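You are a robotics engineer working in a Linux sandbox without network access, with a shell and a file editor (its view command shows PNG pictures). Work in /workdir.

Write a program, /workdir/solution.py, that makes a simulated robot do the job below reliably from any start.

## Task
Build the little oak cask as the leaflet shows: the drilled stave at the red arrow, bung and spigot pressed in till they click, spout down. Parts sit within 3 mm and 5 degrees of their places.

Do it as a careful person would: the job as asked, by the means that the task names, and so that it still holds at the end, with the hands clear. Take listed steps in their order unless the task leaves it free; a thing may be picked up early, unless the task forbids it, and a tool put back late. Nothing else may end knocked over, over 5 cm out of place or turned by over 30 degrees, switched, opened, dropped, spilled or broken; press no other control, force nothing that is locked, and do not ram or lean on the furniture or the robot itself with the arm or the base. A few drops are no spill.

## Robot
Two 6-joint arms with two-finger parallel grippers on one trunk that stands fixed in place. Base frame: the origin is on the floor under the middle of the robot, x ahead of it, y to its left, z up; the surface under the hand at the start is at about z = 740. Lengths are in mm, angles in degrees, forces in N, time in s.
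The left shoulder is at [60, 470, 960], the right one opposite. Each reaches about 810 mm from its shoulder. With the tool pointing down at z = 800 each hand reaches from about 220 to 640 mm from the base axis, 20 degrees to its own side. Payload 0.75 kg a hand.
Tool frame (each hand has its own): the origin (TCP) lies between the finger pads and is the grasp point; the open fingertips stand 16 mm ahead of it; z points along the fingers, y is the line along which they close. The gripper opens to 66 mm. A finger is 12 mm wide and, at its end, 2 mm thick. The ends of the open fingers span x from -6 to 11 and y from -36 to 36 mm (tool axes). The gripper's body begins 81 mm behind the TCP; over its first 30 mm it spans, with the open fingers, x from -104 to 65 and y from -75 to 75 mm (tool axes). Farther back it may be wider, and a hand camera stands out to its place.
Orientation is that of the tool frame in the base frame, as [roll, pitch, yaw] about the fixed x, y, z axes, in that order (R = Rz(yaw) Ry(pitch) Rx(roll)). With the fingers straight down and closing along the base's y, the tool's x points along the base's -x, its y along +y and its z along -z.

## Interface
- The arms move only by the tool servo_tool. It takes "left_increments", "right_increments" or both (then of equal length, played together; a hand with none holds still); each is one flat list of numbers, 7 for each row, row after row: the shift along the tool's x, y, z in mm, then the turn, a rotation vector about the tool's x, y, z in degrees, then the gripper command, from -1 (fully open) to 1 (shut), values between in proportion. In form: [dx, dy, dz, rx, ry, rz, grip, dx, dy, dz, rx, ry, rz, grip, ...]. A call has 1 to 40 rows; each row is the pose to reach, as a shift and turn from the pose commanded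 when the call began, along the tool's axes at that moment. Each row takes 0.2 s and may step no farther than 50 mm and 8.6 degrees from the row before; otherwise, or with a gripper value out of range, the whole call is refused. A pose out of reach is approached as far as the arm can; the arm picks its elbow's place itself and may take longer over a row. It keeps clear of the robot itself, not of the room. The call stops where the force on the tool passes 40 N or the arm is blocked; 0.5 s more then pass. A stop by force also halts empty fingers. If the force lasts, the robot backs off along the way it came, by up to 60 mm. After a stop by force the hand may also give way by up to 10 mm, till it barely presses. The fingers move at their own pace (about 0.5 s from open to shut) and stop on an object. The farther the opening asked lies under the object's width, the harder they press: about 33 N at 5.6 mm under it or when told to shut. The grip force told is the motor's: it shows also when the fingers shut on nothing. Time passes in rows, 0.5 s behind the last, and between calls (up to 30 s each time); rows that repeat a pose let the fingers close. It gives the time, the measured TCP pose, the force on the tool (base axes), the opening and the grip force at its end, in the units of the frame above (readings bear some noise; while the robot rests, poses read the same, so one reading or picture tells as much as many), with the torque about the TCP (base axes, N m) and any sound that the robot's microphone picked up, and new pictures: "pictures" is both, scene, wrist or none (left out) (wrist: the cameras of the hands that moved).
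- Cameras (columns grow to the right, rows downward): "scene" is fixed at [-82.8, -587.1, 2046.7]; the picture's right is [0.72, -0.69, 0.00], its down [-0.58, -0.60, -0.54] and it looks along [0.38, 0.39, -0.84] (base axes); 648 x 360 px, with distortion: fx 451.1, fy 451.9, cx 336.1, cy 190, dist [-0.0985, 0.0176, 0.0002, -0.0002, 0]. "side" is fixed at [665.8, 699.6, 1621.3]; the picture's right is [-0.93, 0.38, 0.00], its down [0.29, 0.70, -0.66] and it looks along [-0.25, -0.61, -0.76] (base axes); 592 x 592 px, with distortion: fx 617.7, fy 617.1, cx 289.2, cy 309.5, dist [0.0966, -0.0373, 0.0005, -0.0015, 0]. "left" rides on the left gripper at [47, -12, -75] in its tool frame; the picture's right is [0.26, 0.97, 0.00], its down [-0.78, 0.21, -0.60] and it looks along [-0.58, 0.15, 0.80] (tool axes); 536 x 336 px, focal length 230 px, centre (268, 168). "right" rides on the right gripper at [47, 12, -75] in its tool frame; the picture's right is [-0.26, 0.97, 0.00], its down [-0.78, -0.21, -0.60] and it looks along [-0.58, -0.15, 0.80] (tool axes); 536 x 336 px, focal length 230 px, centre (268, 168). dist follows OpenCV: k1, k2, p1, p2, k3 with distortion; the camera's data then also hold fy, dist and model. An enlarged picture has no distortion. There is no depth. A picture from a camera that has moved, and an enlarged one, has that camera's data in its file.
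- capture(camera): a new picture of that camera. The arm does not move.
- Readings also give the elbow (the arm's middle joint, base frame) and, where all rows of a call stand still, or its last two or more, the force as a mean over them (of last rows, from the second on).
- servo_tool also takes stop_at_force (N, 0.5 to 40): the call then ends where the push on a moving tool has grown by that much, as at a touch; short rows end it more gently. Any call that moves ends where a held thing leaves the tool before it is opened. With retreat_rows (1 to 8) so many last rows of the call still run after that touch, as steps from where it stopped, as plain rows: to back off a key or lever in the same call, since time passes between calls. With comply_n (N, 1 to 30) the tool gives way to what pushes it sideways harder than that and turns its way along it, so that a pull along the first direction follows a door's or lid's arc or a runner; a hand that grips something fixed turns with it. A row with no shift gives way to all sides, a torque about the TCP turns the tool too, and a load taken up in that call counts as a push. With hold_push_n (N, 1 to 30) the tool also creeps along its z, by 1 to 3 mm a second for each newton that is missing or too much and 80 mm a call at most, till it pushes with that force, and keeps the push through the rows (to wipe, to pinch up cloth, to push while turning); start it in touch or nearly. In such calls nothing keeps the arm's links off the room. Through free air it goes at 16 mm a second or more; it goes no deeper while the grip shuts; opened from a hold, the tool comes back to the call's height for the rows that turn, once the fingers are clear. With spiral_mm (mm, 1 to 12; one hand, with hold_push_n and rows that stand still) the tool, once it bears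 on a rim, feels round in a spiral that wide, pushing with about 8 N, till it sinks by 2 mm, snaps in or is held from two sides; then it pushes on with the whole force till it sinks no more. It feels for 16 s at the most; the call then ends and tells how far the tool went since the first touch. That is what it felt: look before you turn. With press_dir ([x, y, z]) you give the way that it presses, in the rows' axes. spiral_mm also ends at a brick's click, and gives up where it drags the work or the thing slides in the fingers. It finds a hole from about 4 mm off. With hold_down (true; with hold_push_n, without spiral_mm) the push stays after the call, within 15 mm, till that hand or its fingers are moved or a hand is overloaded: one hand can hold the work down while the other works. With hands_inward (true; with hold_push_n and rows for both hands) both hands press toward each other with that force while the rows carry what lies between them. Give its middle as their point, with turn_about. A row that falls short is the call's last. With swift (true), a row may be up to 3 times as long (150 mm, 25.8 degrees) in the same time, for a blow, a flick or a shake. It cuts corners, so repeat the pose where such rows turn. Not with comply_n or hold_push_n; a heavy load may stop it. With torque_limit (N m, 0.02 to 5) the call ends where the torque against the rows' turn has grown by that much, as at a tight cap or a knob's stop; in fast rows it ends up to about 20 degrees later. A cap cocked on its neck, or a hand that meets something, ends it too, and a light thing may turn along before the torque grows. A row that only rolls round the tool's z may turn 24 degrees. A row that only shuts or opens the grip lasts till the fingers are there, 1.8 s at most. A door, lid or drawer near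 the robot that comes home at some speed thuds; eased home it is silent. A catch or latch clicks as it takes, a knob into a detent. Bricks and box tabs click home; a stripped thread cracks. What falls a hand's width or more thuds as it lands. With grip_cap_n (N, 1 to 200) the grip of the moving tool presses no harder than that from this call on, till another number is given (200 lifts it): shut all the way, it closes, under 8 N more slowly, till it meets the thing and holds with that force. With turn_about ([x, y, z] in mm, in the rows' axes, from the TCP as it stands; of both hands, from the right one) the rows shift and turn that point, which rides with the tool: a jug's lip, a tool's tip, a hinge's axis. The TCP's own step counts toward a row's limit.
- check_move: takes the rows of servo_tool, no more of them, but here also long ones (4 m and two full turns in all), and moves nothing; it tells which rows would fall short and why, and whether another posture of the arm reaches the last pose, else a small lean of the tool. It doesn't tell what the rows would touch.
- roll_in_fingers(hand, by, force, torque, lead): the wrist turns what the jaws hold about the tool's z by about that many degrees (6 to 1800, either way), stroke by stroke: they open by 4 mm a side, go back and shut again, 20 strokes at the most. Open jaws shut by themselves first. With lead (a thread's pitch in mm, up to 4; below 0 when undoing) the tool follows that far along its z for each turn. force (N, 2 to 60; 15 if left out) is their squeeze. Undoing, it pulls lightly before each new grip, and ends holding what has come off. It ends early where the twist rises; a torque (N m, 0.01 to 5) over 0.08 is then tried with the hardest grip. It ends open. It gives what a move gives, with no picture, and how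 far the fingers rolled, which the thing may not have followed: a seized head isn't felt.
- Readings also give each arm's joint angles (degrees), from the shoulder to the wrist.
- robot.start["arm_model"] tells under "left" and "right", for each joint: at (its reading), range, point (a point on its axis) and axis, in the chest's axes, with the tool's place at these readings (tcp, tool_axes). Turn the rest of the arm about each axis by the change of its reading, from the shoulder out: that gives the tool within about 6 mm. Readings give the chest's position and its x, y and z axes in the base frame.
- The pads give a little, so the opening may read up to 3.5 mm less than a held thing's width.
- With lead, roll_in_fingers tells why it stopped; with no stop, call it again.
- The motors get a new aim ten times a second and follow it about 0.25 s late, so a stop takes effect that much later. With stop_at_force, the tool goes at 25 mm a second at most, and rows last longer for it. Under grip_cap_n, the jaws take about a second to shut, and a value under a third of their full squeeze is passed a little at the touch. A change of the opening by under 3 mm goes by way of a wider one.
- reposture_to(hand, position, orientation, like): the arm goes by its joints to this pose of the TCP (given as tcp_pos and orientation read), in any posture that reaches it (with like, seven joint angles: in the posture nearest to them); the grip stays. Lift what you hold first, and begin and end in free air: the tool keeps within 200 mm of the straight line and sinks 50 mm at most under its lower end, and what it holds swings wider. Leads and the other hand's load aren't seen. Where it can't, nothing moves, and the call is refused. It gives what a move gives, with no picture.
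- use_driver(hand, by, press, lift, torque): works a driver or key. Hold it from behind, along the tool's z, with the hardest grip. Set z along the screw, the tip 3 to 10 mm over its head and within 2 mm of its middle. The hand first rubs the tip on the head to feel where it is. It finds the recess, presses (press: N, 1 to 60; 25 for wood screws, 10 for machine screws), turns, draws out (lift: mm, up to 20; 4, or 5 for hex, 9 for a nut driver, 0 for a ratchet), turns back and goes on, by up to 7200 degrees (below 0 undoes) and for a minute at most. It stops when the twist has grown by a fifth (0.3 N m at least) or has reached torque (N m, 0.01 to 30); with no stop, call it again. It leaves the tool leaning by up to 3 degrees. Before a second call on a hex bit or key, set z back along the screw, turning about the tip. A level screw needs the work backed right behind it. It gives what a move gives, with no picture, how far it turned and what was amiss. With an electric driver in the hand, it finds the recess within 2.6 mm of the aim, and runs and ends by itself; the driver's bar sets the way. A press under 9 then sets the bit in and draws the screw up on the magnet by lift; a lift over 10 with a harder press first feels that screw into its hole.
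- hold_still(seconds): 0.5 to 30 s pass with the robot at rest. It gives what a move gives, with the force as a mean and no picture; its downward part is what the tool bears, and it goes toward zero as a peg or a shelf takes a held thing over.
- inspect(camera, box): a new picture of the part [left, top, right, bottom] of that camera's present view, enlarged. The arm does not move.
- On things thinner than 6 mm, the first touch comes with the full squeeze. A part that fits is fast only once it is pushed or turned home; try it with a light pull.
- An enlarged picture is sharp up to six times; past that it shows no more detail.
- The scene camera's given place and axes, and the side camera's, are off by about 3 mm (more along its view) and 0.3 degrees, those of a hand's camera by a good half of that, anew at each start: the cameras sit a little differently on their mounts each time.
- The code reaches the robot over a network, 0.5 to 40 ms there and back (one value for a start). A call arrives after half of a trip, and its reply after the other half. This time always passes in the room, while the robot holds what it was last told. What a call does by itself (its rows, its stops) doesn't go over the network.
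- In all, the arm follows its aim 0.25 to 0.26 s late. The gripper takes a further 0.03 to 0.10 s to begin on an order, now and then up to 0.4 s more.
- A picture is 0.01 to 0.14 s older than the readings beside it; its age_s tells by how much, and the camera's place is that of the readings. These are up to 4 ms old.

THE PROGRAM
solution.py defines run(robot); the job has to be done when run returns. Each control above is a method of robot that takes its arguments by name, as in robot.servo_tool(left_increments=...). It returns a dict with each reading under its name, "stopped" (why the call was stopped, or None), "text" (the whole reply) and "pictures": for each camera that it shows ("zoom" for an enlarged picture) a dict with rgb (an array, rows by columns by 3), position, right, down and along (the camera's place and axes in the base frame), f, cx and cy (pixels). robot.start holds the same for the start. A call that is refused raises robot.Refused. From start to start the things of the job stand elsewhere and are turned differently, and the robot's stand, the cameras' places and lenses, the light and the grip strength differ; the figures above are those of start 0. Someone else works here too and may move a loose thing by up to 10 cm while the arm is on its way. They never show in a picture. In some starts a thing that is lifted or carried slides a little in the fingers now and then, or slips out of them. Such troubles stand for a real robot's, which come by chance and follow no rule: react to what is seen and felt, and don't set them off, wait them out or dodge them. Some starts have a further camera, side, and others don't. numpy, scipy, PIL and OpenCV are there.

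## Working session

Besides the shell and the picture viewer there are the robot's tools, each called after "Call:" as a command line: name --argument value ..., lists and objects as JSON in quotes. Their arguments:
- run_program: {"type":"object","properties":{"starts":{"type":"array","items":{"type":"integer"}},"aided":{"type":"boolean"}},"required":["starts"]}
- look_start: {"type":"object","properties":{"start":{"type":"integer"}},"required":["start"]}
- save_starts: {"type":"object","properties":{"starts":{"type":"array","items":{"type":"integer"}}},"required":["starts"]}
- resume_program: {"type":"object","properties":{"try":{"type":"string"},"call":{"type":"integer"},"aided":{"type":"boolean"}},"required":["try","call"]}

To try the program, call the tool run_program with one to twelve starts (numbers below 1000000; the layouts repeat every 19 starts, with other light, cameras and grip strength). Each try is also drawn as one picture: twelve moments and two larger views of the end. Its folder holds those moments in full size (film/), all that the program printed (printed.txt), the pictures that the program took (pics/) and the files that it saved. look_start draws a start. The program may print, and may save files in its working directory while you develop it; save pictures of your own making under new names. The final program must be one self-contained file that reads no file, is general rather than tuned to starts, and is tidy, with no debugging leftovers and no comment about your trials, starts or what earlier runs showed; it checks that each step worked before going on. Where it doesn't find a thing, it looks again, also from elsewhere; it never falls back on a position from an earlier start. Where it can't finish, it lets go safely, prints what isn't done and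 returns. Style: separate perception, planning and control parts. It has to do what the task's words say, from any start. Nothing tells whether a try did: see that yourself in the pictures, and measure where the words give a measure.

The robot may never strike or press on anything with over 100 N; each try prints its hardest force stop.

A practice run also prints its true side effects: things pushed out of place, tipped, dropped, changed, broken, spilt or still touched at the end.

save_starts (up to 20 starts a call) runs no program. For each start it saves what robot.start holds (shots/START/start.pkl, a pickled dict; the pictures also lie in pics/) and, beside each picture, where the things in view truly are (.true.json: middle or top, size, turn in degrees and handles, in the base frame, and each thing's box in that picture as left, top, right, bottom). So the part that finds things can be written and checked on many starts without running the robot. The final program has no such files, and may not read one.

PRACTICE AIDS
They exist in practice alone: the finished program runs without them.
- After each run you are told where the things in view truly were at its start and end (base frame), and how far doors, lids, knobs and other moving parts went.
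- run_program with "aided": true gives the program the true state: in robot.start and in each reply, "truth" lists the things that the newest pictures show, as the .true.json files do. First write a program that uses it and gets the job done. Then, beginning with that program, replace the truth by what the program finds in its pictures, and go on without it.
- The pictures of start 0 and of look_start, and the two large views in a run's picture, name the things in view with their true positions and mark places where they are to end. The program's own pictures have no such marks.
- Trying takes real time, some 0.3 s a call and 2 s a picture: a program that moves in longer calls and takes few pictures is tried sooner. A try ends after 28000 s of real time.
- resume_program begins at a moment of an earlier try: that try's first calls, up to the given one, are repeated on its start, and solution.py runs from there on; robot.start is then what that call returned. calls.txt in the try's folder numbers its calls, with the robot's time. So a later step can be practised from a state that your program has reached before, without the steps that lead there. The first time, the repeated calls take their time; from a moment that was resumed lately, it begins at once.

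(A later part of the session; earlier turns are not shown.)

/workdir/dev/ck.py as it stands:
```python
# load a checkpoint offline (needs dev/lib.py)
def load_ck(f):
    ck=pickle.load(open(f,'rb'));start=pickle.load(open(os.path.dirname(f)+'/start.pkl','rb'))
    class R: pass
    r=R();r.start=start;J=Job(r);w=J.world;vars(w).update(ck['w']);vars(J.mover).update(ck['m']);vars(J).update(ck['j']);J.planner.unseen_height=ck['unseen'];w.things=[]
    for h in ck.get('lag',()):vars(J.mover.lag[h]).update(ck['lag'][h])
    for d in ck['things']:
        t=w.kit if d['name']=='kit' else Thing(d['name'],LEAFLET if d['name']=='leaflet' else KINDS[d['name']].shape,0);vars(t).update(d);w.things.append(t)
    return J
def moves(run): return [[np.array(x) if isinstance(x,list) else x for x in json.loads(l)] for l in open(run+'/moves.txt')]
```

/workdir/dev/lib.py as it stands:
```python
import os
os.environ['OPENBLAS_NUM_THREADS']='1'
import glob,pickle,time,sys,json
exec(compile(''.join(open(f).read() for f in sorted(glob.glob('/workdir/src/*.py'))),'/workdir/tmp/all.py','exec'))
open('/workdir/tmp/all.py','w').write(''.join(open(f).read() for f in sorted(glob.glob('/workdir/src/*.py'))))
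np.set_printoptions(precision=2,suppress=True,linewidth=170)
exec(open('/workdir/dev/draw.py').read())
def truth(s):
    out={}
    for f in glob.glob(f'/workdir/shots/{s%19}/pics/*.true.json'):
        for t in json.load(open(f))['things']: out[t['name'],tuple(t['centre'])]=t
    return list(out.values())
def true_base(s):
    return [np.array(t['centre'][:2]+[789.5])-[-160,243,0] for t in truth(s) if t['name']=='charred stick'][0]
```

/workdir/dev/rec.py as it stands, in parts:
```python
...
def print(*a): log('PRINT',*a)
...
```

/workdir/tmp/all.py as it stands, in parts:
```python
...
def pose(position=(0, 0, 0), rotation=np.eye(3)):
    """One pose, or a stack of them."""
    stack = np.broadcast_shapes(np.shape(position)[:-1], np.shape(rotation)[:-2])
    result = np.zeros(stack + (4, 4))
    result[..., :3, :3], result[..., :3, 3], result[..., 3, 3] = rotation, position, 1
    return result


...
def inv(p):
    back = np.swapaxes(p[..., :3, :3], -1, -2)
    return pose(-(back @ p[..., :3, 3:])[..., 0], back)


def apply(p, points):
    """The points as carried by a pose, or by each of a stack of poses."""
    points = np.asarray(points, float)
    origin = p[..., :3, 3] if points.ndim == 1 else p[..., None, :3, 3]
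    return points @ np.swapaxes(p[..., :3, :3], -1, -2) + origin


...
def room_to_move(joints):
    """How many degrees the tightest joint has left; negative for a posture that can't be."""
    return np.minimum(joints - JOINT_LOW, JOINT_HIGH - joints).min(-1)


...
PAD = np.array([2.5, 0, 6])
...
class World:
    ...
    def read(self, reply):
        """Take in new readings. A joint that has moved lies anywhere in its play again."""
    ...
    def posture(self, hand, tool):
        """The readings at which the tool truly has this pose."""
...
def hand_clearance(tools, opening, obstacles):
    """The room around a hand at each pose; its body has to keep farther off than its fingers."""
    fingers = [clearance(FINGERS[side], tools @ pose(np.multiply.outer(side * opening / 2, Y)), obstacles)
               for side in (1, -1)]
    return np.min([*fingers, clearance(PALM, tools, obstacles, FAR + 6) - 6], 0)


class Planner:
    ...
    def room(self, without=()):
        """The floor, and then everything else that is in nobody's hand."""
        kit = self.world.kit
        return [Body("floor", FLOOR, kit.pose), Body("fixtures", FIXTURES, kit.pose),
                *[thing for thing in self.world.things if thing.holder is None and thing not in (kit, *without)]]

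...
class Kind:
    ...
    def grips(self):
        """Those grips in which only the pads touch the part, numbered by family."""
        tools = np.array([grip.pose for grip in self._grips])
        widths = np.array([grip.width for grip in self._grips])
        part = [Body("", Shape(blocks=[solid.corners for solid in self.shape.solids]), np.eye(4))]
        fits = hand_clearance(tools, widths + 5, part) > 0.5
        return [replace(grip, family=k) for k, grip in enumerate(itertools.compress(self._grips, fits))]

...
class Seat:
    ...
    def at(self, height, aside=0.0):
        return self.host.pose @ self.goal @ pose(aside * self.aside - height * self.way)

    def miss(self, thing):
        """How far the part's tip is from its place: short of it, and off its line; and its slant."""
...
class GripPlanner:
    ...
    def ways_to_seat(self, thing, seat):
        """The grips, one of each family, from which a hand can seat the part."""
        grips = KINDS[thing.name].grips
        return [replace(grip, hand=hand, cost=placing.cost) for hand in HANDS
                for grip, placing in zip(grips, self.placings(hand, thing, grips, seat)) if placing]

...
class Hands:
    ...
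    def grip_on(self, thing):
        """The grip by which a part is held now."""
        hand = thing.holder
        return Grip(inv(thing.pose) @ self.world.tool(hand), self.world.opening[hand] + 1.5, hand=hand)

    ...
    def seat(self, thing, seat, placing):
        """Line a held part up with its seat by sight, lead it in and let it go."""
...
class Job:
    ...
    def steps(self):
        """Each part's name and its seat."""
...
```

```bash
cd /workdir && cat > tmp/a.py <<'EOF'
exec(open('dev/lib.py').read());exec(open('dev/ck.py').read())
def desc(g):return f"{g.hand[0]} w{g.width:.0f} p{apply(g.pose,PAD).round(1)} y{g.pose[:3,1].round(2)} z{g.pose[:3,2].round(2)} c{g.cost:.1f} f{g.family}"
for run,cks in (('017_start0',(436,451,463,476,489,502,515,538,561)),):
  for ck in cks:
    J=load_ck(f'runs/{run}/ck{ck:04d}.pkl');w=J.world;n=sum(t.seated for t in w.things);name,seat=list(J.steps())[n];t=[t for t in w.things if t.holder][0]
    g=J.hands.grip_on(t);print(ck,desc(g));L=J.grips.ways_to_seat(t,seat)
    if ck==436:
        for x in sorted(L,key=lambda g:g.cost)[:14]:print('    ',desc(x))
        print(len(L),[(x.name,seat.miss(x)[0].round(1),apply(inv(w.kit.pose),x.centre)) for x in w.things if x.seated])
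    tools=np.array([seat.at(h,a)@g.pose for h,a in((17,0),(17,1),(34,1),(7,0),(0,0))]);q=w.posture(g.hand,tools);ob=J.planner.room([t])
    print('   room',room_to_move(q),q[0],'clear',hand_clearance(tools,g.width,ob),hand_clearance(tools,g.width+7,ob))
EOF
python tmp/a.py
```

```text
436 l w38 p[ 0.5  0.1 18.3] y[ 0.02 -1.    0.02] z[0.65 0.03 0.76] c0.0 f-1
     r w15 p[ 0.3  0.  58. ] y[1. 0. 0.] z[ 0.    0.97 -0.26] c0.0 f73
     r w12 p[-1.  0. 86.] y[1. 0. 0.] z[ 0.    0.97 -0.26] c0.0 f146
     r w12 p[ -1.   0. 110.] y[-1. -0. -0.] z[ 0.    0.5  -0.87] c0.0 f213
     r w12 p[ -1.   0. 110.] y[1. 0. 0.] z[ 0.    0.71 -0.71] c0.0 f214
     r w12 p[ -1.   0. 110.] y[-1. -0. -0.] z[ 0.    0.71 -0.71] c0.0 f215
     r w12 p[ -1.   0. 110.] y[1. 0. 0.] z[ 0.    0.97 -0.26] c0.0 f218
     r w9 p[ -2.4   0.  135. ] y[1. 0. 0.] z[ 0.    0.71 -0.71] c0.0 f281
     r w9 p[ -2.4   0.  135. ] y[-1. -0. -0.] z[ 0.    0.71 -0.71] c0.0 f282
     r w9 p[ -2.4   0.  135. ] y[1. 0. 0.] z[ 0.    0.97 -0.26] c0.0 f285
     r w9 p[ -2.4   0.  135. ] y[-1. -0. -0.] z[ 0.    0.97 -0.26] c0.0 f286
     r w12 p[ -1.   0. 110.] y[1. 0. 0.] z[ 0.    0.5  -0.87] c0.1 f212
     r w12 p[ -1.   0. 110.] y[-1. -0. -0.] z[ 0.    0.97 -0.26] c0.1 f219
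     r w15 p[ 0.3  0.  30. ] y[1. 0. 0.] z[ 0.    0.87 -0.5 ] c0.2 f10
     r w15 p[ 0.3  0.  30. ] y[-1. -0. -0.] z[ 0.    0.87 -0.5 ] c0.2 f11
44 [('stick', np.float64(-15.1), array([ 0.28, -0.43, 44.88])), ('stave', np.float64(3.6), array([44.02, 31.73, 71.59])), ('stave', np.float64(1.5), array([54.18, -0.58, 69.54])), ('tap stave', np.float64(0.9), array([-53.29,  -0.17,  68.89]))]
   room [-38.78 -38.27 -36.96 -39.55 -40.08] [-49.37 104.78  11.39 171.46  76.92  10.74] clear [-18.31 -18.31 -25.96 -25.24 -25.98] [-18.31 -18.31 -25.96 -25.24 -25.98]
451 r w12 p[ -1.7   2.6 109. ] y[-1.   -0.01 -0.01] z[-0.01  0.7  -0.72] c0.0 f-1
   room [24.36 25.69 27.51 23.08 22.21] [ 34.1   38.57  69.17  30.48  33.36 -39.81] clear [2.55 7.01 6.93 2.6  2.63] [5.23 5.92 5.84 5.24 5.25]
463 l w15 p[-0.5 -1.5 29.9] y[ 1.   -0.01 -0.01] z[-0.01 -0.89 -0.45] c0.0 f-1
   room [-16.58 -16.58 -16.58 -16.58 -16.58] [-32.27  81.04  11.42 -61.26  92.91  92.18] clear [-7.03 -7.5  -7.08 -7.14 -7.53] [-7.04 -7.63 -7.43 -7.54 -7.39]
476 r w12 p[-0.5  0.9 84.2] y[ 1.   -0.02  0.  ] z[ 0.02  0.95 -0.31] c0.0 f-1
   room [20.77 21.02 19.59 21.67 21.77] [ 32.54  40.26  90.81 143.98  29.77  27.4 ] clear [2.67 7.13 7.05 2.71 2.75] [3.89 5.94 5.86 3.9  3.91]
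489 l w10 p[ -1.8  -0.2 135.5] y[-1.    0.03 -0.  ] z[-0.03 -0.97 -0.25] c0.0 f-1
   room [-16.62 -16.62 -16.62 -16.62 -16.62] [-30.93  76.19  11.38 -73.93  97.46 -92.19] clear [-2.54 -0.46 13.35 -4.51 -4.9 ] [-2.16 -2.68 13.34 -4.47 -4.46]
502 r w14 p[ 0.7  1.1 57.9] y[ 1.  0. -0.] z[-0.    0.96 -0.27] c0.0 f-1
   room [21.16 20.45 22.7  19.79 18.81] [ 31.74  44.84  90.18 146.8   35.95  23.46] clear [2.92 7.38 7.3  2.96 2.99] [4.12 6.26 6.18 4.14 4.15]
515 l w12 p[ -0.7  -2.4 109.2] y[-1.    0.02  0.01] z[-0.02 -0.7  -0.71] c0.0 f-1
   room [-16.62 -16.62 -16.62 -16.62 -16.62] [-35.3   70.75  11.38 -43.39  97.23 -95.93] clear [-5.14 -3.81 -0.55 -5.13 -5.41] [-4.79 -5.07 -1.18 -5.37 -5.45]
538 l w10 p[ -2.1   0.4 136.6] y[-1.   -0.02 -0.  ] z[ 0.01 -0.5  -0.87] c0.0 f-1
   room [-16.58 -16.58 -16.58 -16.58 -16.58] [ -38.54   65.97   11.42  -28.33   99.04 -100.49] clear [ 6.38  6.3  14.68  3.16 -0.19] [ 6.54  5.98 13.79  4.51  0.53]
561 l w12 p[ -1.1   0.3 132.5] y[-1.    0.02 -0.01] z[-0.01 -0.7  -0.72] c0.0 f-1
   room [-16.64 -16.64 -16.64 -16.64 -16.64] [-35.21  68.79  11.36 -42.99  98.4  -96.47] clear [ 2.87  2.   12.31 -2.36 -4.46] [ 4.16  1.56 11.59 -1.82 -4.73]
```

```bash
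cd /workdir && ls && wc -l src/*.py dev/*.py && cat src/a_geom.py src/b_arm.py src/c_kit.py
```

```text
dev
old
pics
runs
shots
solution.py
src
start0
tmp
   275 src/a_geom.py
    75 src/b_arm.py
   129 src/c_kit.py
   215 src/d_vision.py
   197 src/e_world.py
   257 src/f_find.py
   170 src/g1_plan.py
   372 src/g2_grips.py
   191 src/h_control.py
   206 src/i_eyes.py
   121 src/j_skills.py
   107 src/k_job.py
    59 dev/base.py
    10 dev/ck.py
    31 dev/draw.py
    20 dev/fake.py
    22 dev/gt.py
    43 dev/kin.py
    35 dev/kin0.py
    65 dev/kitparams.py
    14 dev/lib.py
   121 dev/meas.py
    12 dev/mont.py
    19 dev/ortho.py
   124 dev/rec.py
    41 dev/shapefit.py
  2931 total
import copy
import itertools
from dataclasses import dataclass, field, replace
from functools import cached_property

import cv2
import numpy as np
from scipy.linalg import block_diag
from scipy.sparse.csgraph import dijkstra
from scipy.spatial import ConvexHull, cKDTree
from scipy.spatial.transform import Rotation

# ======================================================================================
# Geometry. Lengths are in mm and angles in degrees; a pose is a 4 x 4 matrix.
# ======================================================================================

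X, Y, Z = np.eye(3)


def norm(v):
    return np.linalg.norm(v, axis=-1)


def dot(a, b):
    return np.einsum("...i,...i->...", a, b)


def unit(v):
    v = np.asarray(v, float)
    return v / np.maximum(norm(v), 1e-12)[..., None]


def rot(vector):
    """The rotation matrix of a rotation vector, or one for each of several."""
    vector = np.array(vector, float)
    return Rotation.from_rotvec(vector.reshape(-1, 3), degrees=True).as_matrix().reshape(vector.shape + (3,))


def rotvec(matrix):
    rotations = Rotation.from_matrix(matrix[..., :3, :3].reshape(-1, 3, 3))
    return rotations.as_rotvec(degrees=True).reshape(matrix.shape[:-2] + (3,))


def pose(position=(0, 0, 0), rotation=np.eye(3)):
    """One pose, or a stack of them."""
    stack = np.broadcast_shapes(np.shape(position)[:-1], np.shape(rotation)[:-2])
    result = np.zeros(stack + (4, 4))
    result[..., :3, :3], result[..., :3, 3], result[..., 3, 3] = rotation, position, 1
    return result


def turn(vector):
    return pose(rotation=rot(vector))


def frame(position, z, y):
    """The pose whose z axis lies along z and whose y axis lies as near as it can to y."""
    z = unit(z)
    x = unit(np.cross(y, z))
    return pose(position, np.stack(np.broadcast_arrays(x, np.cross(z, x), z), -1))


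def inv(p):
    back = np.swapaxes(p[..., :3, :3], -1, -2)
    return pose(-(back @ p[..., :3, 3:])[..., 0], back)


def apply(p, points):
    """The points as carried by a pose, or by each of a stack of poses."""
    points = np.asarray(points, float)
    origin = p[..., :3, 3] if points.ndim == 1 else p[..., None, :3, 3]
    return points @ np.swapaxes(p[..., :3, :3], -1, -2) + origin


def nudged(p, twist):
    """The pose shifted by twist[:3] and turned about its origin by twist[3:], in base axes."""
    return pose(p[..., :3, 3] + twist[..., :3], rot(twist[..., 3:]) @ p[..., :3, :3])


def twist_between(a, b):
    return np.concatenate([b[..., :3, 3] - a[..., :3, 3], rotvec(b @ inv(a))], -1)


def gap(a, b):
    """How far two poses lie apart: (mm, degrees)."""
    twist = twist_between(a, b)
    return norm(twist[..., :3]), norm(twist[..., 3:])


def angle(a, b):
    return np.degrees(np.arccos(np.clip(dot(unit(a), unit(b)), -1, 1)))


def heading(degrees):
    radians = np.radians(degrees)
    return np.stack([np.cos(radians), np.sin(radians), 0 * radians], -1)


def azimuth(v):
    return np.degrees(np.arctan2(v[1], v[0]))


def box(x0, x1, y0, y1, z0, z1):
    return np.array(list(itertools.product((x0, x1), (y0, y1), (z0, z1))), float)


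def circle(radius, z, sides=24, start=0.0):
    return np.array([radius * heading(start + 360 * k / sides) + z * Z for k in range(sides)])


def lathe(profile, sides=24, start=0.0):
    """The corners of a round body, from (radius, z) pairs."""
    return np.vstack([circle(radius, z, sides, start) for radius, z in profile])


def ball(centre, radius):
    return centre + radius * np.vstack([np.eye(3), -np.eye(3)])


def rectangle(half_x, half_y, z):
    return np.array([[half_x, half_y, z], [-half_x, half_y, z],
                     [-half_x, -half_y, z], [half_x, -half_y, z]], float)


class Solid:
    """A convex body: its corners, its faces as planes, and its edges with their faces."""

    def __init__(self, corners):
        self.corners = np.asarray(corners, float)
        hull = ConvexHull(self.corners)
        planes = hull.equations
        _, first = np.unique(np.round(planes * [200, 200, 200, 5]) + 0.0, axis=0, return_index=True)
        self.planes = planes[first]
        self.centre = (self.corners.min(0) + self.corners.max(0)) / 2
        self.radius = norm(self.corners - self.centre).max()
        self.edges = []
        for i, (simplex, neighbours) in enumerate(zip(hull.simplices, hull.neighbors)):
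            for k, j in enumerate(neighbours):
                if i < j and planes[i, :3] @ planes[j, :3] < 0.9995:
                    self.edges.append((*np.delete(simplex, k), planes[i, :3], planes[j, :3]))

    @cached_property
    def skin(self):
        """Points spread over the surface, the corners among them."""
        spacing, points = np.clip(self.radius / 8, 2.5, 18), [self.corners]
        for a, b, c in self.corners[ConvexHull(self.corners).simplices]:
            steps = int(2 * max(norm(a - b), norm(b - c), norm(c - a)) / spacing) + 1
            i, j = np.tril_indices(steps + 1)
            points.append(a + np.outer(i, b - a) / steps + np.outer(j, c - b) / steps)
        points = np.vstack(points)
        return points[np.unique(np.round(points / spacing), axis=0, return_index=True)[1]]

    def distance(self, points):
        """A lower bound of the points' distances, negative inside."""
        flat = points.reshape(-1, 3)
        return (self.planes[:, :3] @ flat.T + self.planes[:, 3:]).max(0).reshape(points.shape[:-1])

    def hides(self, eyes, points, slack):
        """Which points lie behind this body as seen from their eyes; slack grows the body."""
        hidden = passes_near(eyes, points, self.centre, self.radius + abs(slack))
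        if hidden.any():
            outside = self.planes[:, :3] @ eyes[hidden].T + self.planes[:, 3:] - slack
            rate = self.planes[:, :3] @ (points - eyes)[hidden].T
            crossing = -outside / np.where(np.abs(rate) < 1e-9, 1e-9, rate)
            enter = np.where(rate <= -1e-9, crossing, 0).max(0)
            leave = np.where(rate > -1e-9, crossing, 1).min(0)
            hidden[hidden] = np.maximum(enter, 0) < np.minimum(leave, 1)
        return hidden


def passes_near(starts, ends, centre, radius):
    rays, to_centre = ends - starts, centre - starts
    along = np.clip(dot(rays, to_centre) / dot(rays, rays), 0, 1)
    miss = rays * along[..., None] - to_centre
    return dot(miss, miss) < radius ** 2


class Shape:
    """A thing's form: convex solids, and points along the edges that a camera can show.

    marks are (corners of a closed line, normal) pairs: rims of holes and painted outlines.
    blocks are solids that hide and obstruct things but whose edges are not sought in pictures.
    patches are (points, normal, shade): where the surface is light (above 0) or dark (below 0).
    bulk, if given, are simpler solids that stand for the shape where it must not bump.
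    """

    def __init__(self, solids=(), marks=(), blocks=(), spacing=3.0, bulk=(), patches=()):
        self.solids = [Solid(corners) for corners in (*solids, *blocks)]
        corners = np.vstack([solid.corners for solid in self.solids])
        self.bulk = [Solid(corners) for corners in bulk] or self.solids
        self.corners, self.spacing = corners, spacing
        self.patches = np.array([np.r_[point, n, shade] for points, normal, shade in patches
                                 for point, n in zip(*np.broadcast_arrays(points, normal))]).reshape(-1, 7)
        self.centre = (corners.min(0) + corners.max(0)) / 2
        self.radius = norm(corners - self.centre).max()
        lines = [(solid.corners[a], solid.corners[b], n1, n2)
                 for solid in self.solids[:len(solids)] for a, b, n1, n2 in solid.edges]
        rows = self._sample(lines, spacing)
        points, n1, n2 = rows[:, :3], rows[:, 6:9], rows[:, 9:]
        rows = rows[self._ends_face(points, n1, n2) | self._ends_face(points, n2, n1)]
        lines = [(a, b, n, n) for loop, normal in marks
                 for a, b, n in zip(loop, np.roll(loop, -1, 0), np.broadcast_to(normal, loop.shape))]
        rows = np.vstack([rows, self._sample(lines, spacing)])
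        self.points, self.tangents, self.normal1, self.normal2 = np.split(rows, 4, 1)
        bend = dot(self.normal1, self.normal2)
        self.rounded = (bend > 0.85) & (bend < 0.99999)

    @staticmethod
    def _sample(lines, spacing):
        rows = []
        for a, b, n1, n2 in lines:
            length = norm(b - a)
            if length > 1.2:
                count = max(1, round(length / spacing))
                rows += [np.r_[a + (b - a) * (k + 0.5) / count, (b - a) / length, n1, n2]
                         for k in range(count)]
        return np.array(rows).reshape(-1, 12)

    def _ends_face(self, points, normal, other):
        """Whether an exposed face ends at these points, rather than running on flush."""
        outward = 0.3 * unit(other - normal * dot(normal, other)[:, None])
        exposed = self.distance(points - outward + 0.02 * normal) > 0
        meets_wall = self.distance(points + outward + 0.02 * normal) < 0
        drops_off = self.distance(points + outward - 0.02 * normal) > 0
        return exposed & (meets_wall | drops_off)

    def facing(self, eye):
        """The edge points that face the eye; of rounded surfaces, those on the outline."""
        to_eye = eye - self.points
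        front1, front2 = dot(self.normal1, to_eye) > 0, dot(self.normal2, to_eye) > 0
        return np.flatnonzero(np.where(self.rounded, front1 != front2, front1 | front2))

    def distance(self, points):
        return np.min([solid.distance(points) for solid in self.solids], 0)

    def nudged(self, at, twist):
        """The pose after a twist about the shape's middle."""
        return nudged(at @ pose(self.centre), twist) @ pose(-self.centre)

    def twist(self, a, b):
        return twist_between(a @ pose(self.centre), b @ pose(self.centre))


class Body:
    """A shape at a pose."""

    def __init__(self, name, shape, at):
        self.name, self.shape, self.pose = name, shape, at

    @property
    def centre(self):
        return apply(self.pose, self.shape.centre)

    def moved(self, by):
        return Body(self.name, self.shape, by @ self.pose)

    def hides(self, eyes, points, slack=0.0):
        hidden = passes_near(eyes, points, self.centre, self.shape.radius + abs(slack))
        if hidden.any():
            back = inv(self.pose)
            eyes = apply(back, np.broadcast_to(eyes, points.shape)[hidden])
            points = apply(back, points[hidden])
            hidden[hidden] = np.any([solid.hides(eyes, points, slack)
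                                     for solid in self.shape.solids], 0)
        return hidden

    def distance(self, points):
        return self.shape.distance(apply(inv(self.pose), points))


def hidden_by(bodies, eyes, points, slack=-0.15):
    hidden = np.zeros(points.shape[:-1], bool)
    for body in bodies:
        hidden |= body.hides(eyes, points, slack)
    return hidden


# ======================================================================================
# Kinematics. Six joints: waist, shoulder, elbow, forearm roll, wrist pitch, tool roll.
# ======================================================================================

HANDS = ("left", "right")
OTHER = {"left": "right", "right": "left"}
SHOULDER = {"left": np.array([60.0, 470, 960]), "right": np.array([60.0, -470, 960])}
UPPER_ARM, FOREARM, HAND_LENGTH = np.array([59.55, 0, 300]), 300.0, 199.8
JOINT_LOW = np.array([-170, -98, 28, -168, 9, -168])
JOINT_HIGH = np.array([170, 66, 172, 168, 105, 168])
CAMERA_MOUNT = {"left": pose([47, -12, -75], rot([-31.15, -23.98, 72.46])),
                "right": pose([47, 12, -75], rot([-25.68, -33.38, 100.81]))}

# The ways in which an arm differs from its readings, and how large each usually is.
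OFFSET, PLAY, SHIFT, LEAN, LENGTH, SAG = (slice(0, 6), slice(6, 12), slice(12, 15),
                                          slice(15, 17), slice(17, 20), slice(20, 23))
ARM_ERROR_SIZE = np.array([1.2, 1.2, 1.2, 3, 3, 3] + [0.2, 0.1, 0.1, 0.25, 0.2, 0.3] + [4] * 3
                          + [0.3] * 2 + [1.5] * 3 + [0.6] * 3)


def spin(axis, degrees):
    """Rotation matrices about a coordinate axis, one for each angle."""
    radians = np.radians(degrees)
    i, j = (axis + 1) % 3, (axis + 2) % 3
    matrices = np.zeros(np.shape(radians) + (3, 3))
    matrices[..., axis, axis] = 1
    matrices[..., i, i] = matrices[..., j, j] = np.cos(radians)
    matrices[..., j, i] = np.sin(radians)
    matrices[..., i, j] = -np.sin(radians)
    return matrices


def forward(hand, joints, errors=np.zeros(len(ARM_ERROR_SIZE))):
    """The tool's pose and the elbow's place, for any number of postures or sets of errors."""
    q = joints + errors[..., OFFSET] + errors[..., PLAY]
    upper = np.sin(np.radians(q[..., 1] + 11))
    fore = np.sin(np.radians(q[..., 1] + q[..., 2]))
    tool = (fore * np.cos(np.radians(q[..., 4])) + np.cos(np.radians(q[..., 1] + q[..., 2]))
            * np.sin(np.radians(q[..., 4])) * np.cos(np.radians(q[..., 3])))
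    sag = errors[..., SAG] * np.stack([0.6 * upper + 0.4 * fore, fore, tool], -1)
    lean, stretch = errors[..., LEAN], 1 + errors[..., LENGTH] / 300
    axes = (spin(0, lean[..., 0]) @ spin(1, lean[..., 1]) @ spin(2, q[..., 0])
            @ spin(1, q[..., 1] + sag[..., 0]))
    elbow = SHOULDER[hand] + errors[..., SHIFT] + axes @ UPPER_ARM * stretch[..., :1]
    axes = axes @ spin(1, q[..., 2] + sag[..., 1] - 90)
    wrist = elbow + axes[..., 0] * FOREARM * stretch[..., 1:2]
    axes = axes @ spin(0, q[..., 3]) @ spin(1, q[..., 4] + sag[..., 2] * np.cos(np.radians(q[..., 3])))
    axes = axes @ spin(0, q[..., 5]) @ spin(1, 90)
    return pose(wrist + axes[..., 2] * HAND_LENGTH * stretch[..., 2:], axes), elbow


def backward(hand, tool):
    """The postures whose readings are these poses; the arm is straight where it falls short."""
    reach = tool[..., :3, 3] - HAND_LENGTH * tool[..., :3, 2] - SHOULDER[hand]
    span, upper = norm(reach), norm(UPPER_ARM)
    crook = np.degrees(np.arctan2(UPPER_ARM[0], UPPER_ARM[2]))

    def corner(a, b, opposite):
        return np.degrees(np.arccos(np.clip((a * a + b * b - opposite ** 2) / (2 * a * b), -1, 1)))

    waist = np.degrees(np.arctan2(reach[..., 1], reach[..., 0]))
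    shoulder = np.degrees(np.arccos(reach[..., 2] / span)) - corner(upper, span, FOREARM) - crook
    elbow = 180 - corner(upper, FOREARM, span) + crook
    rest = spin(1, 90 - shoulder - elbow) @ spin(2, -waist) @ tool[..., :3, :3] @ spin(1, -90)
    wrist = np.degrees([np.arctan2(rest[..., 1, 0], -rest[..., 2, 0]),
                        np.arccos(np.clip(rest[..., 0, 0], -1, 1)),
                        np.arctan2(rest[..., 0, 1], rest[..., 0, 2])])
    return np.stack([waist, shoulder, elbow, *wrist], -1)


def room_to_move(joints):
    """How many degrees the tightest joint has left; negative for a posture that can't be."""
    return np.minimum(joints - JOINT_LOW, JOINT_HIGH - joints).min(-1)


# ======================================================================================
# The shapes of the kit and of the robot.
# ======================================================================================

# The kit's own frame has its origin in the middle of the base's top face.
MAT_LEVEL, TABLE_LEVEL, TABLE_EDGE = -39.3, -49.3, -239.7
SLOT_RADIUS, TAP_SLOT = 52.6, 180
STAVE_HEIGHT, TENON_LENGTH, STAVE_INSIDE = 150, 14, -7.1
STAVE_STEPS = ((62.8, 0, 17), (60.2, 17, 73), (57.6, 73, 123.3), (55, 123.3, 150))
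TAP_HOLE = np.array([7.6, 0, 54.6])
RACK_SLOTS = np.array([[x, 244.5 + 54 * k, -21.8] for x in (-69.9, 35.2) for k in range(-2, 3)])
STICK_HOLDER, SPIGOT_REST = np.array([-160, 243, -36.0]), np.array([-134.8, 0, -9.8])


def kit_shapes():
    """The kit as the cameras see it; the base, racks and holders alone; the mat and the table alone."""
    slot = rectangle(3.75, 9.25, 0) + SLOT_RADIUS * X
    marks = [(apply(turn(36 * k * Z), slot), Z) for k in range(10)]
    marks += [(circle(9.4, 0, 16), Z), (np.array([[-62, 0, 0], [-72, 9.5, 0], [-72, -9.5, 0]]), Z),
              (rectangle(154.2, 409.7, MAT_LEVEL) - 45.5 * X, Z), (circle(8.8, -17.8, 16) + [-160, 187.1, 0], Z)]
    solids = [lathe([(71.9, 0), (71.9, -19.8)], 20, 9), box(-79.6, 79.6, -79.6, 79.6, MAT_LEVEL, -19.8),
              box(-180, -140, 165.2, 265, MAT_LEVEL, -17.8), box(-159.3, -135.5, -11.8, 11.8, MAT_LEVEL, -17.8)]
    solids += [box(x - 17.9, x + 17.9, 109.4, 378.9, MAT_LEVEL, -21.8) for x in set(RACK_SLOTS[:, 0])]
    marks += [(rectangle(4, 9.7, 0) + slot, Z) for slot in RACK_SLOTS]
    marks += [(np.array([[TABLE_EDGE, y, TABLE_LEVEL] for y in (-440, 440)]), np.array([Z, -Z]))]
    blocks = [box(-199.7, 108.7, -409.7, 409.7, TABLE_LEVEL, MAT_LEVEL),
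              box(TABLE_EDGE, 600, -900, 900, TABLE_LEVEL - 40, TABLE_LEVEL)]
    return Shape(solids, marks, blocks, 4), Shape(blocks=solids), Shape(blocks=blocks)


def leaflet_shape():
    """An A3 sheet that leans back on its stand; the origin is the middle of its lower edge."""
    sheet = apply(turn(30 * Y), box(0, 2, -210, 210, 0, 297))
    stand = np.vstack([apply(turn(30 * Y), box(4, 5, -190, 190, 10, 200)), box(10, 190, -200, 200, 0, 1)])
    return Shape([sheet], blocks=[stand], spacing=10)


def tap_hole_marks():
    return [(apply(pose([x, 0, TAP_HOLE[2]], rot(90 * Y)), circle(radius, 0, 14)), np.sign(x) * X)
            for x, radius in ((STAVE_INSIDE, 5.5), (TAP_HOLE[0], 5.1), (TAP_HOLE[0], 9.5))]


def stave_shape(marks=()):
    """x points out of the cask and z up; the origin is in the shoulder, over the tenon."""
    solids = [box(-3.5, 3.5, -9, 9, -TENON_LENGTH, 0)]
    for radius, low, high in STAVE_STEPS:
        section = np.vstack([radius * heading(np.linspace(-17.4, 17.4, 7)) - SLOT_RADIUS * X,
                             [[STAVE_INSIDE, -14.2, 0], [STAVE_INSIDE, 14.2, 0]]])
        solids.append(np.vstack([section + low * Z, section + high * Z]))
    middle = np.array([[0, y, z] for y in (-7, 7) for z in (10, 35, 80, 110, 140)])
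    return Shape(solids, marks, bulk=[np.vstack(solids[1:]), solids[0]],
                 patches=[(middle + STAVE_INSIDE * X, -X, -0.5), (middle + 5 * X, X, 0.3)])


def stick_shape():
    """The origin is in the foot; the top end has no grooves."""
    return Shape([lathe([(8.6, 0), (8.6, 120)], 20)], spacing=2.5,
                 patches=[(circle(8.6, z, 6), circle(1, 0, 6), -0.4) for z in range(25, 120, 20)])


def hoop_shape(radius, height, wall=2.1):
    """The origin is in the middle of the lower rim."""
    pieces = [np.array([r * heading(15.0 * (k + j)) + z * Z for r in (radius - wall + 0.5, radius - 0.1)
                        for j in (0, 1) for z in (0, height)]) for k in range(24)]
    outward = circle(1, 0, 60, 3)
    rims = [(circle(radius, height, 60), Z), (circle(radius - wall, height, 60), Z),
            (circle(radius, 0, 60), outward), (circle(radius - wall, 0, 60), -outward)]
    return Shape(marks=rims, blocks=pieces, spacing=7, bulk=[np.vstack(pieces[k:k + 2]) for k in range(0, 24, 2)])


def lid_shape():
    """The origin is in the underside of the rim."""
    return Shape([lathe([(43, -8), (43, 0)], 32), lathe([(55.2, 0), (55.2, 7.3)], 40),
                  lathe([(20, 7.3), (20, 23)])], [(circle(8.9, 23, 16), Z)], patches=[(circle(42, 7.3, 12), Z, 0.4)])


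def bung_shape():
    """The origin is in the underside of the head."""
    return Shape([lathe([(6.9, -15), (8.5, -12.2), (8.5, 0)], 20),
                  lathe([(13.9, 0), (13.9, 11.7), (12.2, 14.1)])], spacing=2,
                 patches=[(circle(6, 14.1, 4), Z, -0.3), (circle(13.9, 6, 8), circle(1, 0, 8), -0.3),
                          (circle(8.5, -9, 8), circle(1, 0, 8), 0.3)])


def spigot_shape():
    """The plug points along x from the origin; the spout points down."""
    plug = apply(turn(90 * Y), lathe([(4.8, 0), (4.8, 9.6), (3.8, 13)], 16))
    return Shape([box(-39.1, 0, -7.5, 7.5, -7.4, 7.7), plug, box(-32.2, -7, -2.7, 2.7, 13.8, 21.7),
                  lathe([(4.8, -7.4), (3.9, -23.8)], 16) - 31 * X], spacing=2)


def finger_solids(side, opening=0.0):
    """The blade of a finger and its root, in the tool's frame."""
    def section(z, x0, x1, y0, y1):
        return [(x, side * (opening / 2 + y), z) for x in (x0, x1) for y in (y0, y1)]

    blade = section(15.5, -1, 8.8, 0, 1.8) + section(-40, -11, 22.3, 0, 17)
    root = section(-40, -11, 22.3, 0, 17) + section(-52, -14, 31, 0, 23) + section(-81, -14, 31, 0, 36)
    return np.array(blade), np.array(root)


def open_fingers_shape():
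    """The edges by which a hand's camera finds its own place on the hand."""
    blades, roots = zip(*[finger_solids(side, FULL_OPENING) for side in (1, -1)])
    windows = [(np.array([[4.5, 0, -5.1], [14.1, 0, -40], [-2.2, 0, -40]]) + side * FULL_OPENING / 2 * Y,
                -side * Y) for side in (1, -1)]
    return Shape(blades, windows, roots, 1.5)


FULL_OPENING = 66.0
PAD = np.array([2.5, 0, 6])
KIT, FIXTURES, FLOOR = kit_shapes()
LEAFLET, OPEN_FINGERS = leaflet_shape(), open_fingers_shape()
STAVE, TAP_STAVE, STICK = stave_shape(), stave_shape(tap_hole_marks()), stick_shape()
TAP_HOLE_ONLY = Shape(marks=tap_hole_marks(), blocks=[box(-6, 6, -9, 9, 45, 64)])
HOOPS = {"iron hoop": hoop_shape(62.8, 20), "steel hoop": hoop_shape(60.3, 16), "brass hoop": hoop_shape(57.8, 16)}
LID, BUNG, SPIGOT = lid_shape(), bung_shape(), spigot_shape()
# What is left of a part without the end that goes into a hole.
CORES = {STAVE: Shape(blocks=[STAVE.bulk[0].corners]), STICK: Shape(blocks=[lathe([(8.6, 21), (8.6, 120)])]),
         BUNG: Shape(blocks=[BUNG.solids[1].corners])}
FINGERS = {side: Shape(blocks=finger_solids(side)) for side in (1, -1)}
BRACKET = np.array([[x, y, z] for y in (-24, 24) for x, z in ((-30, -110), (-104, -91), (-117, -120), (-72, -142), (-30, -142))])
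PALM = Shape(blocks=[box(-20, 30, -75, 75, -100, -75), box(-30, 30, -35, 35, -150, -100), BRACKET,
                     box(30, 65, -30, 30, -110, -65), box(-30, 30, -32, 32, -225, -150)])
LIMB = Shape(blocks=[box(-32, 32, -32, 32, -20, 320)])
STAND = Body("stand", Shape(blocks=[box(-300, 170, -600, 600, 770, 835), box(0, 120, 410, 530, 835, 1000),
                                    box(0, 120, -530, -410, 835, 1000)]), np.eye(4))
```

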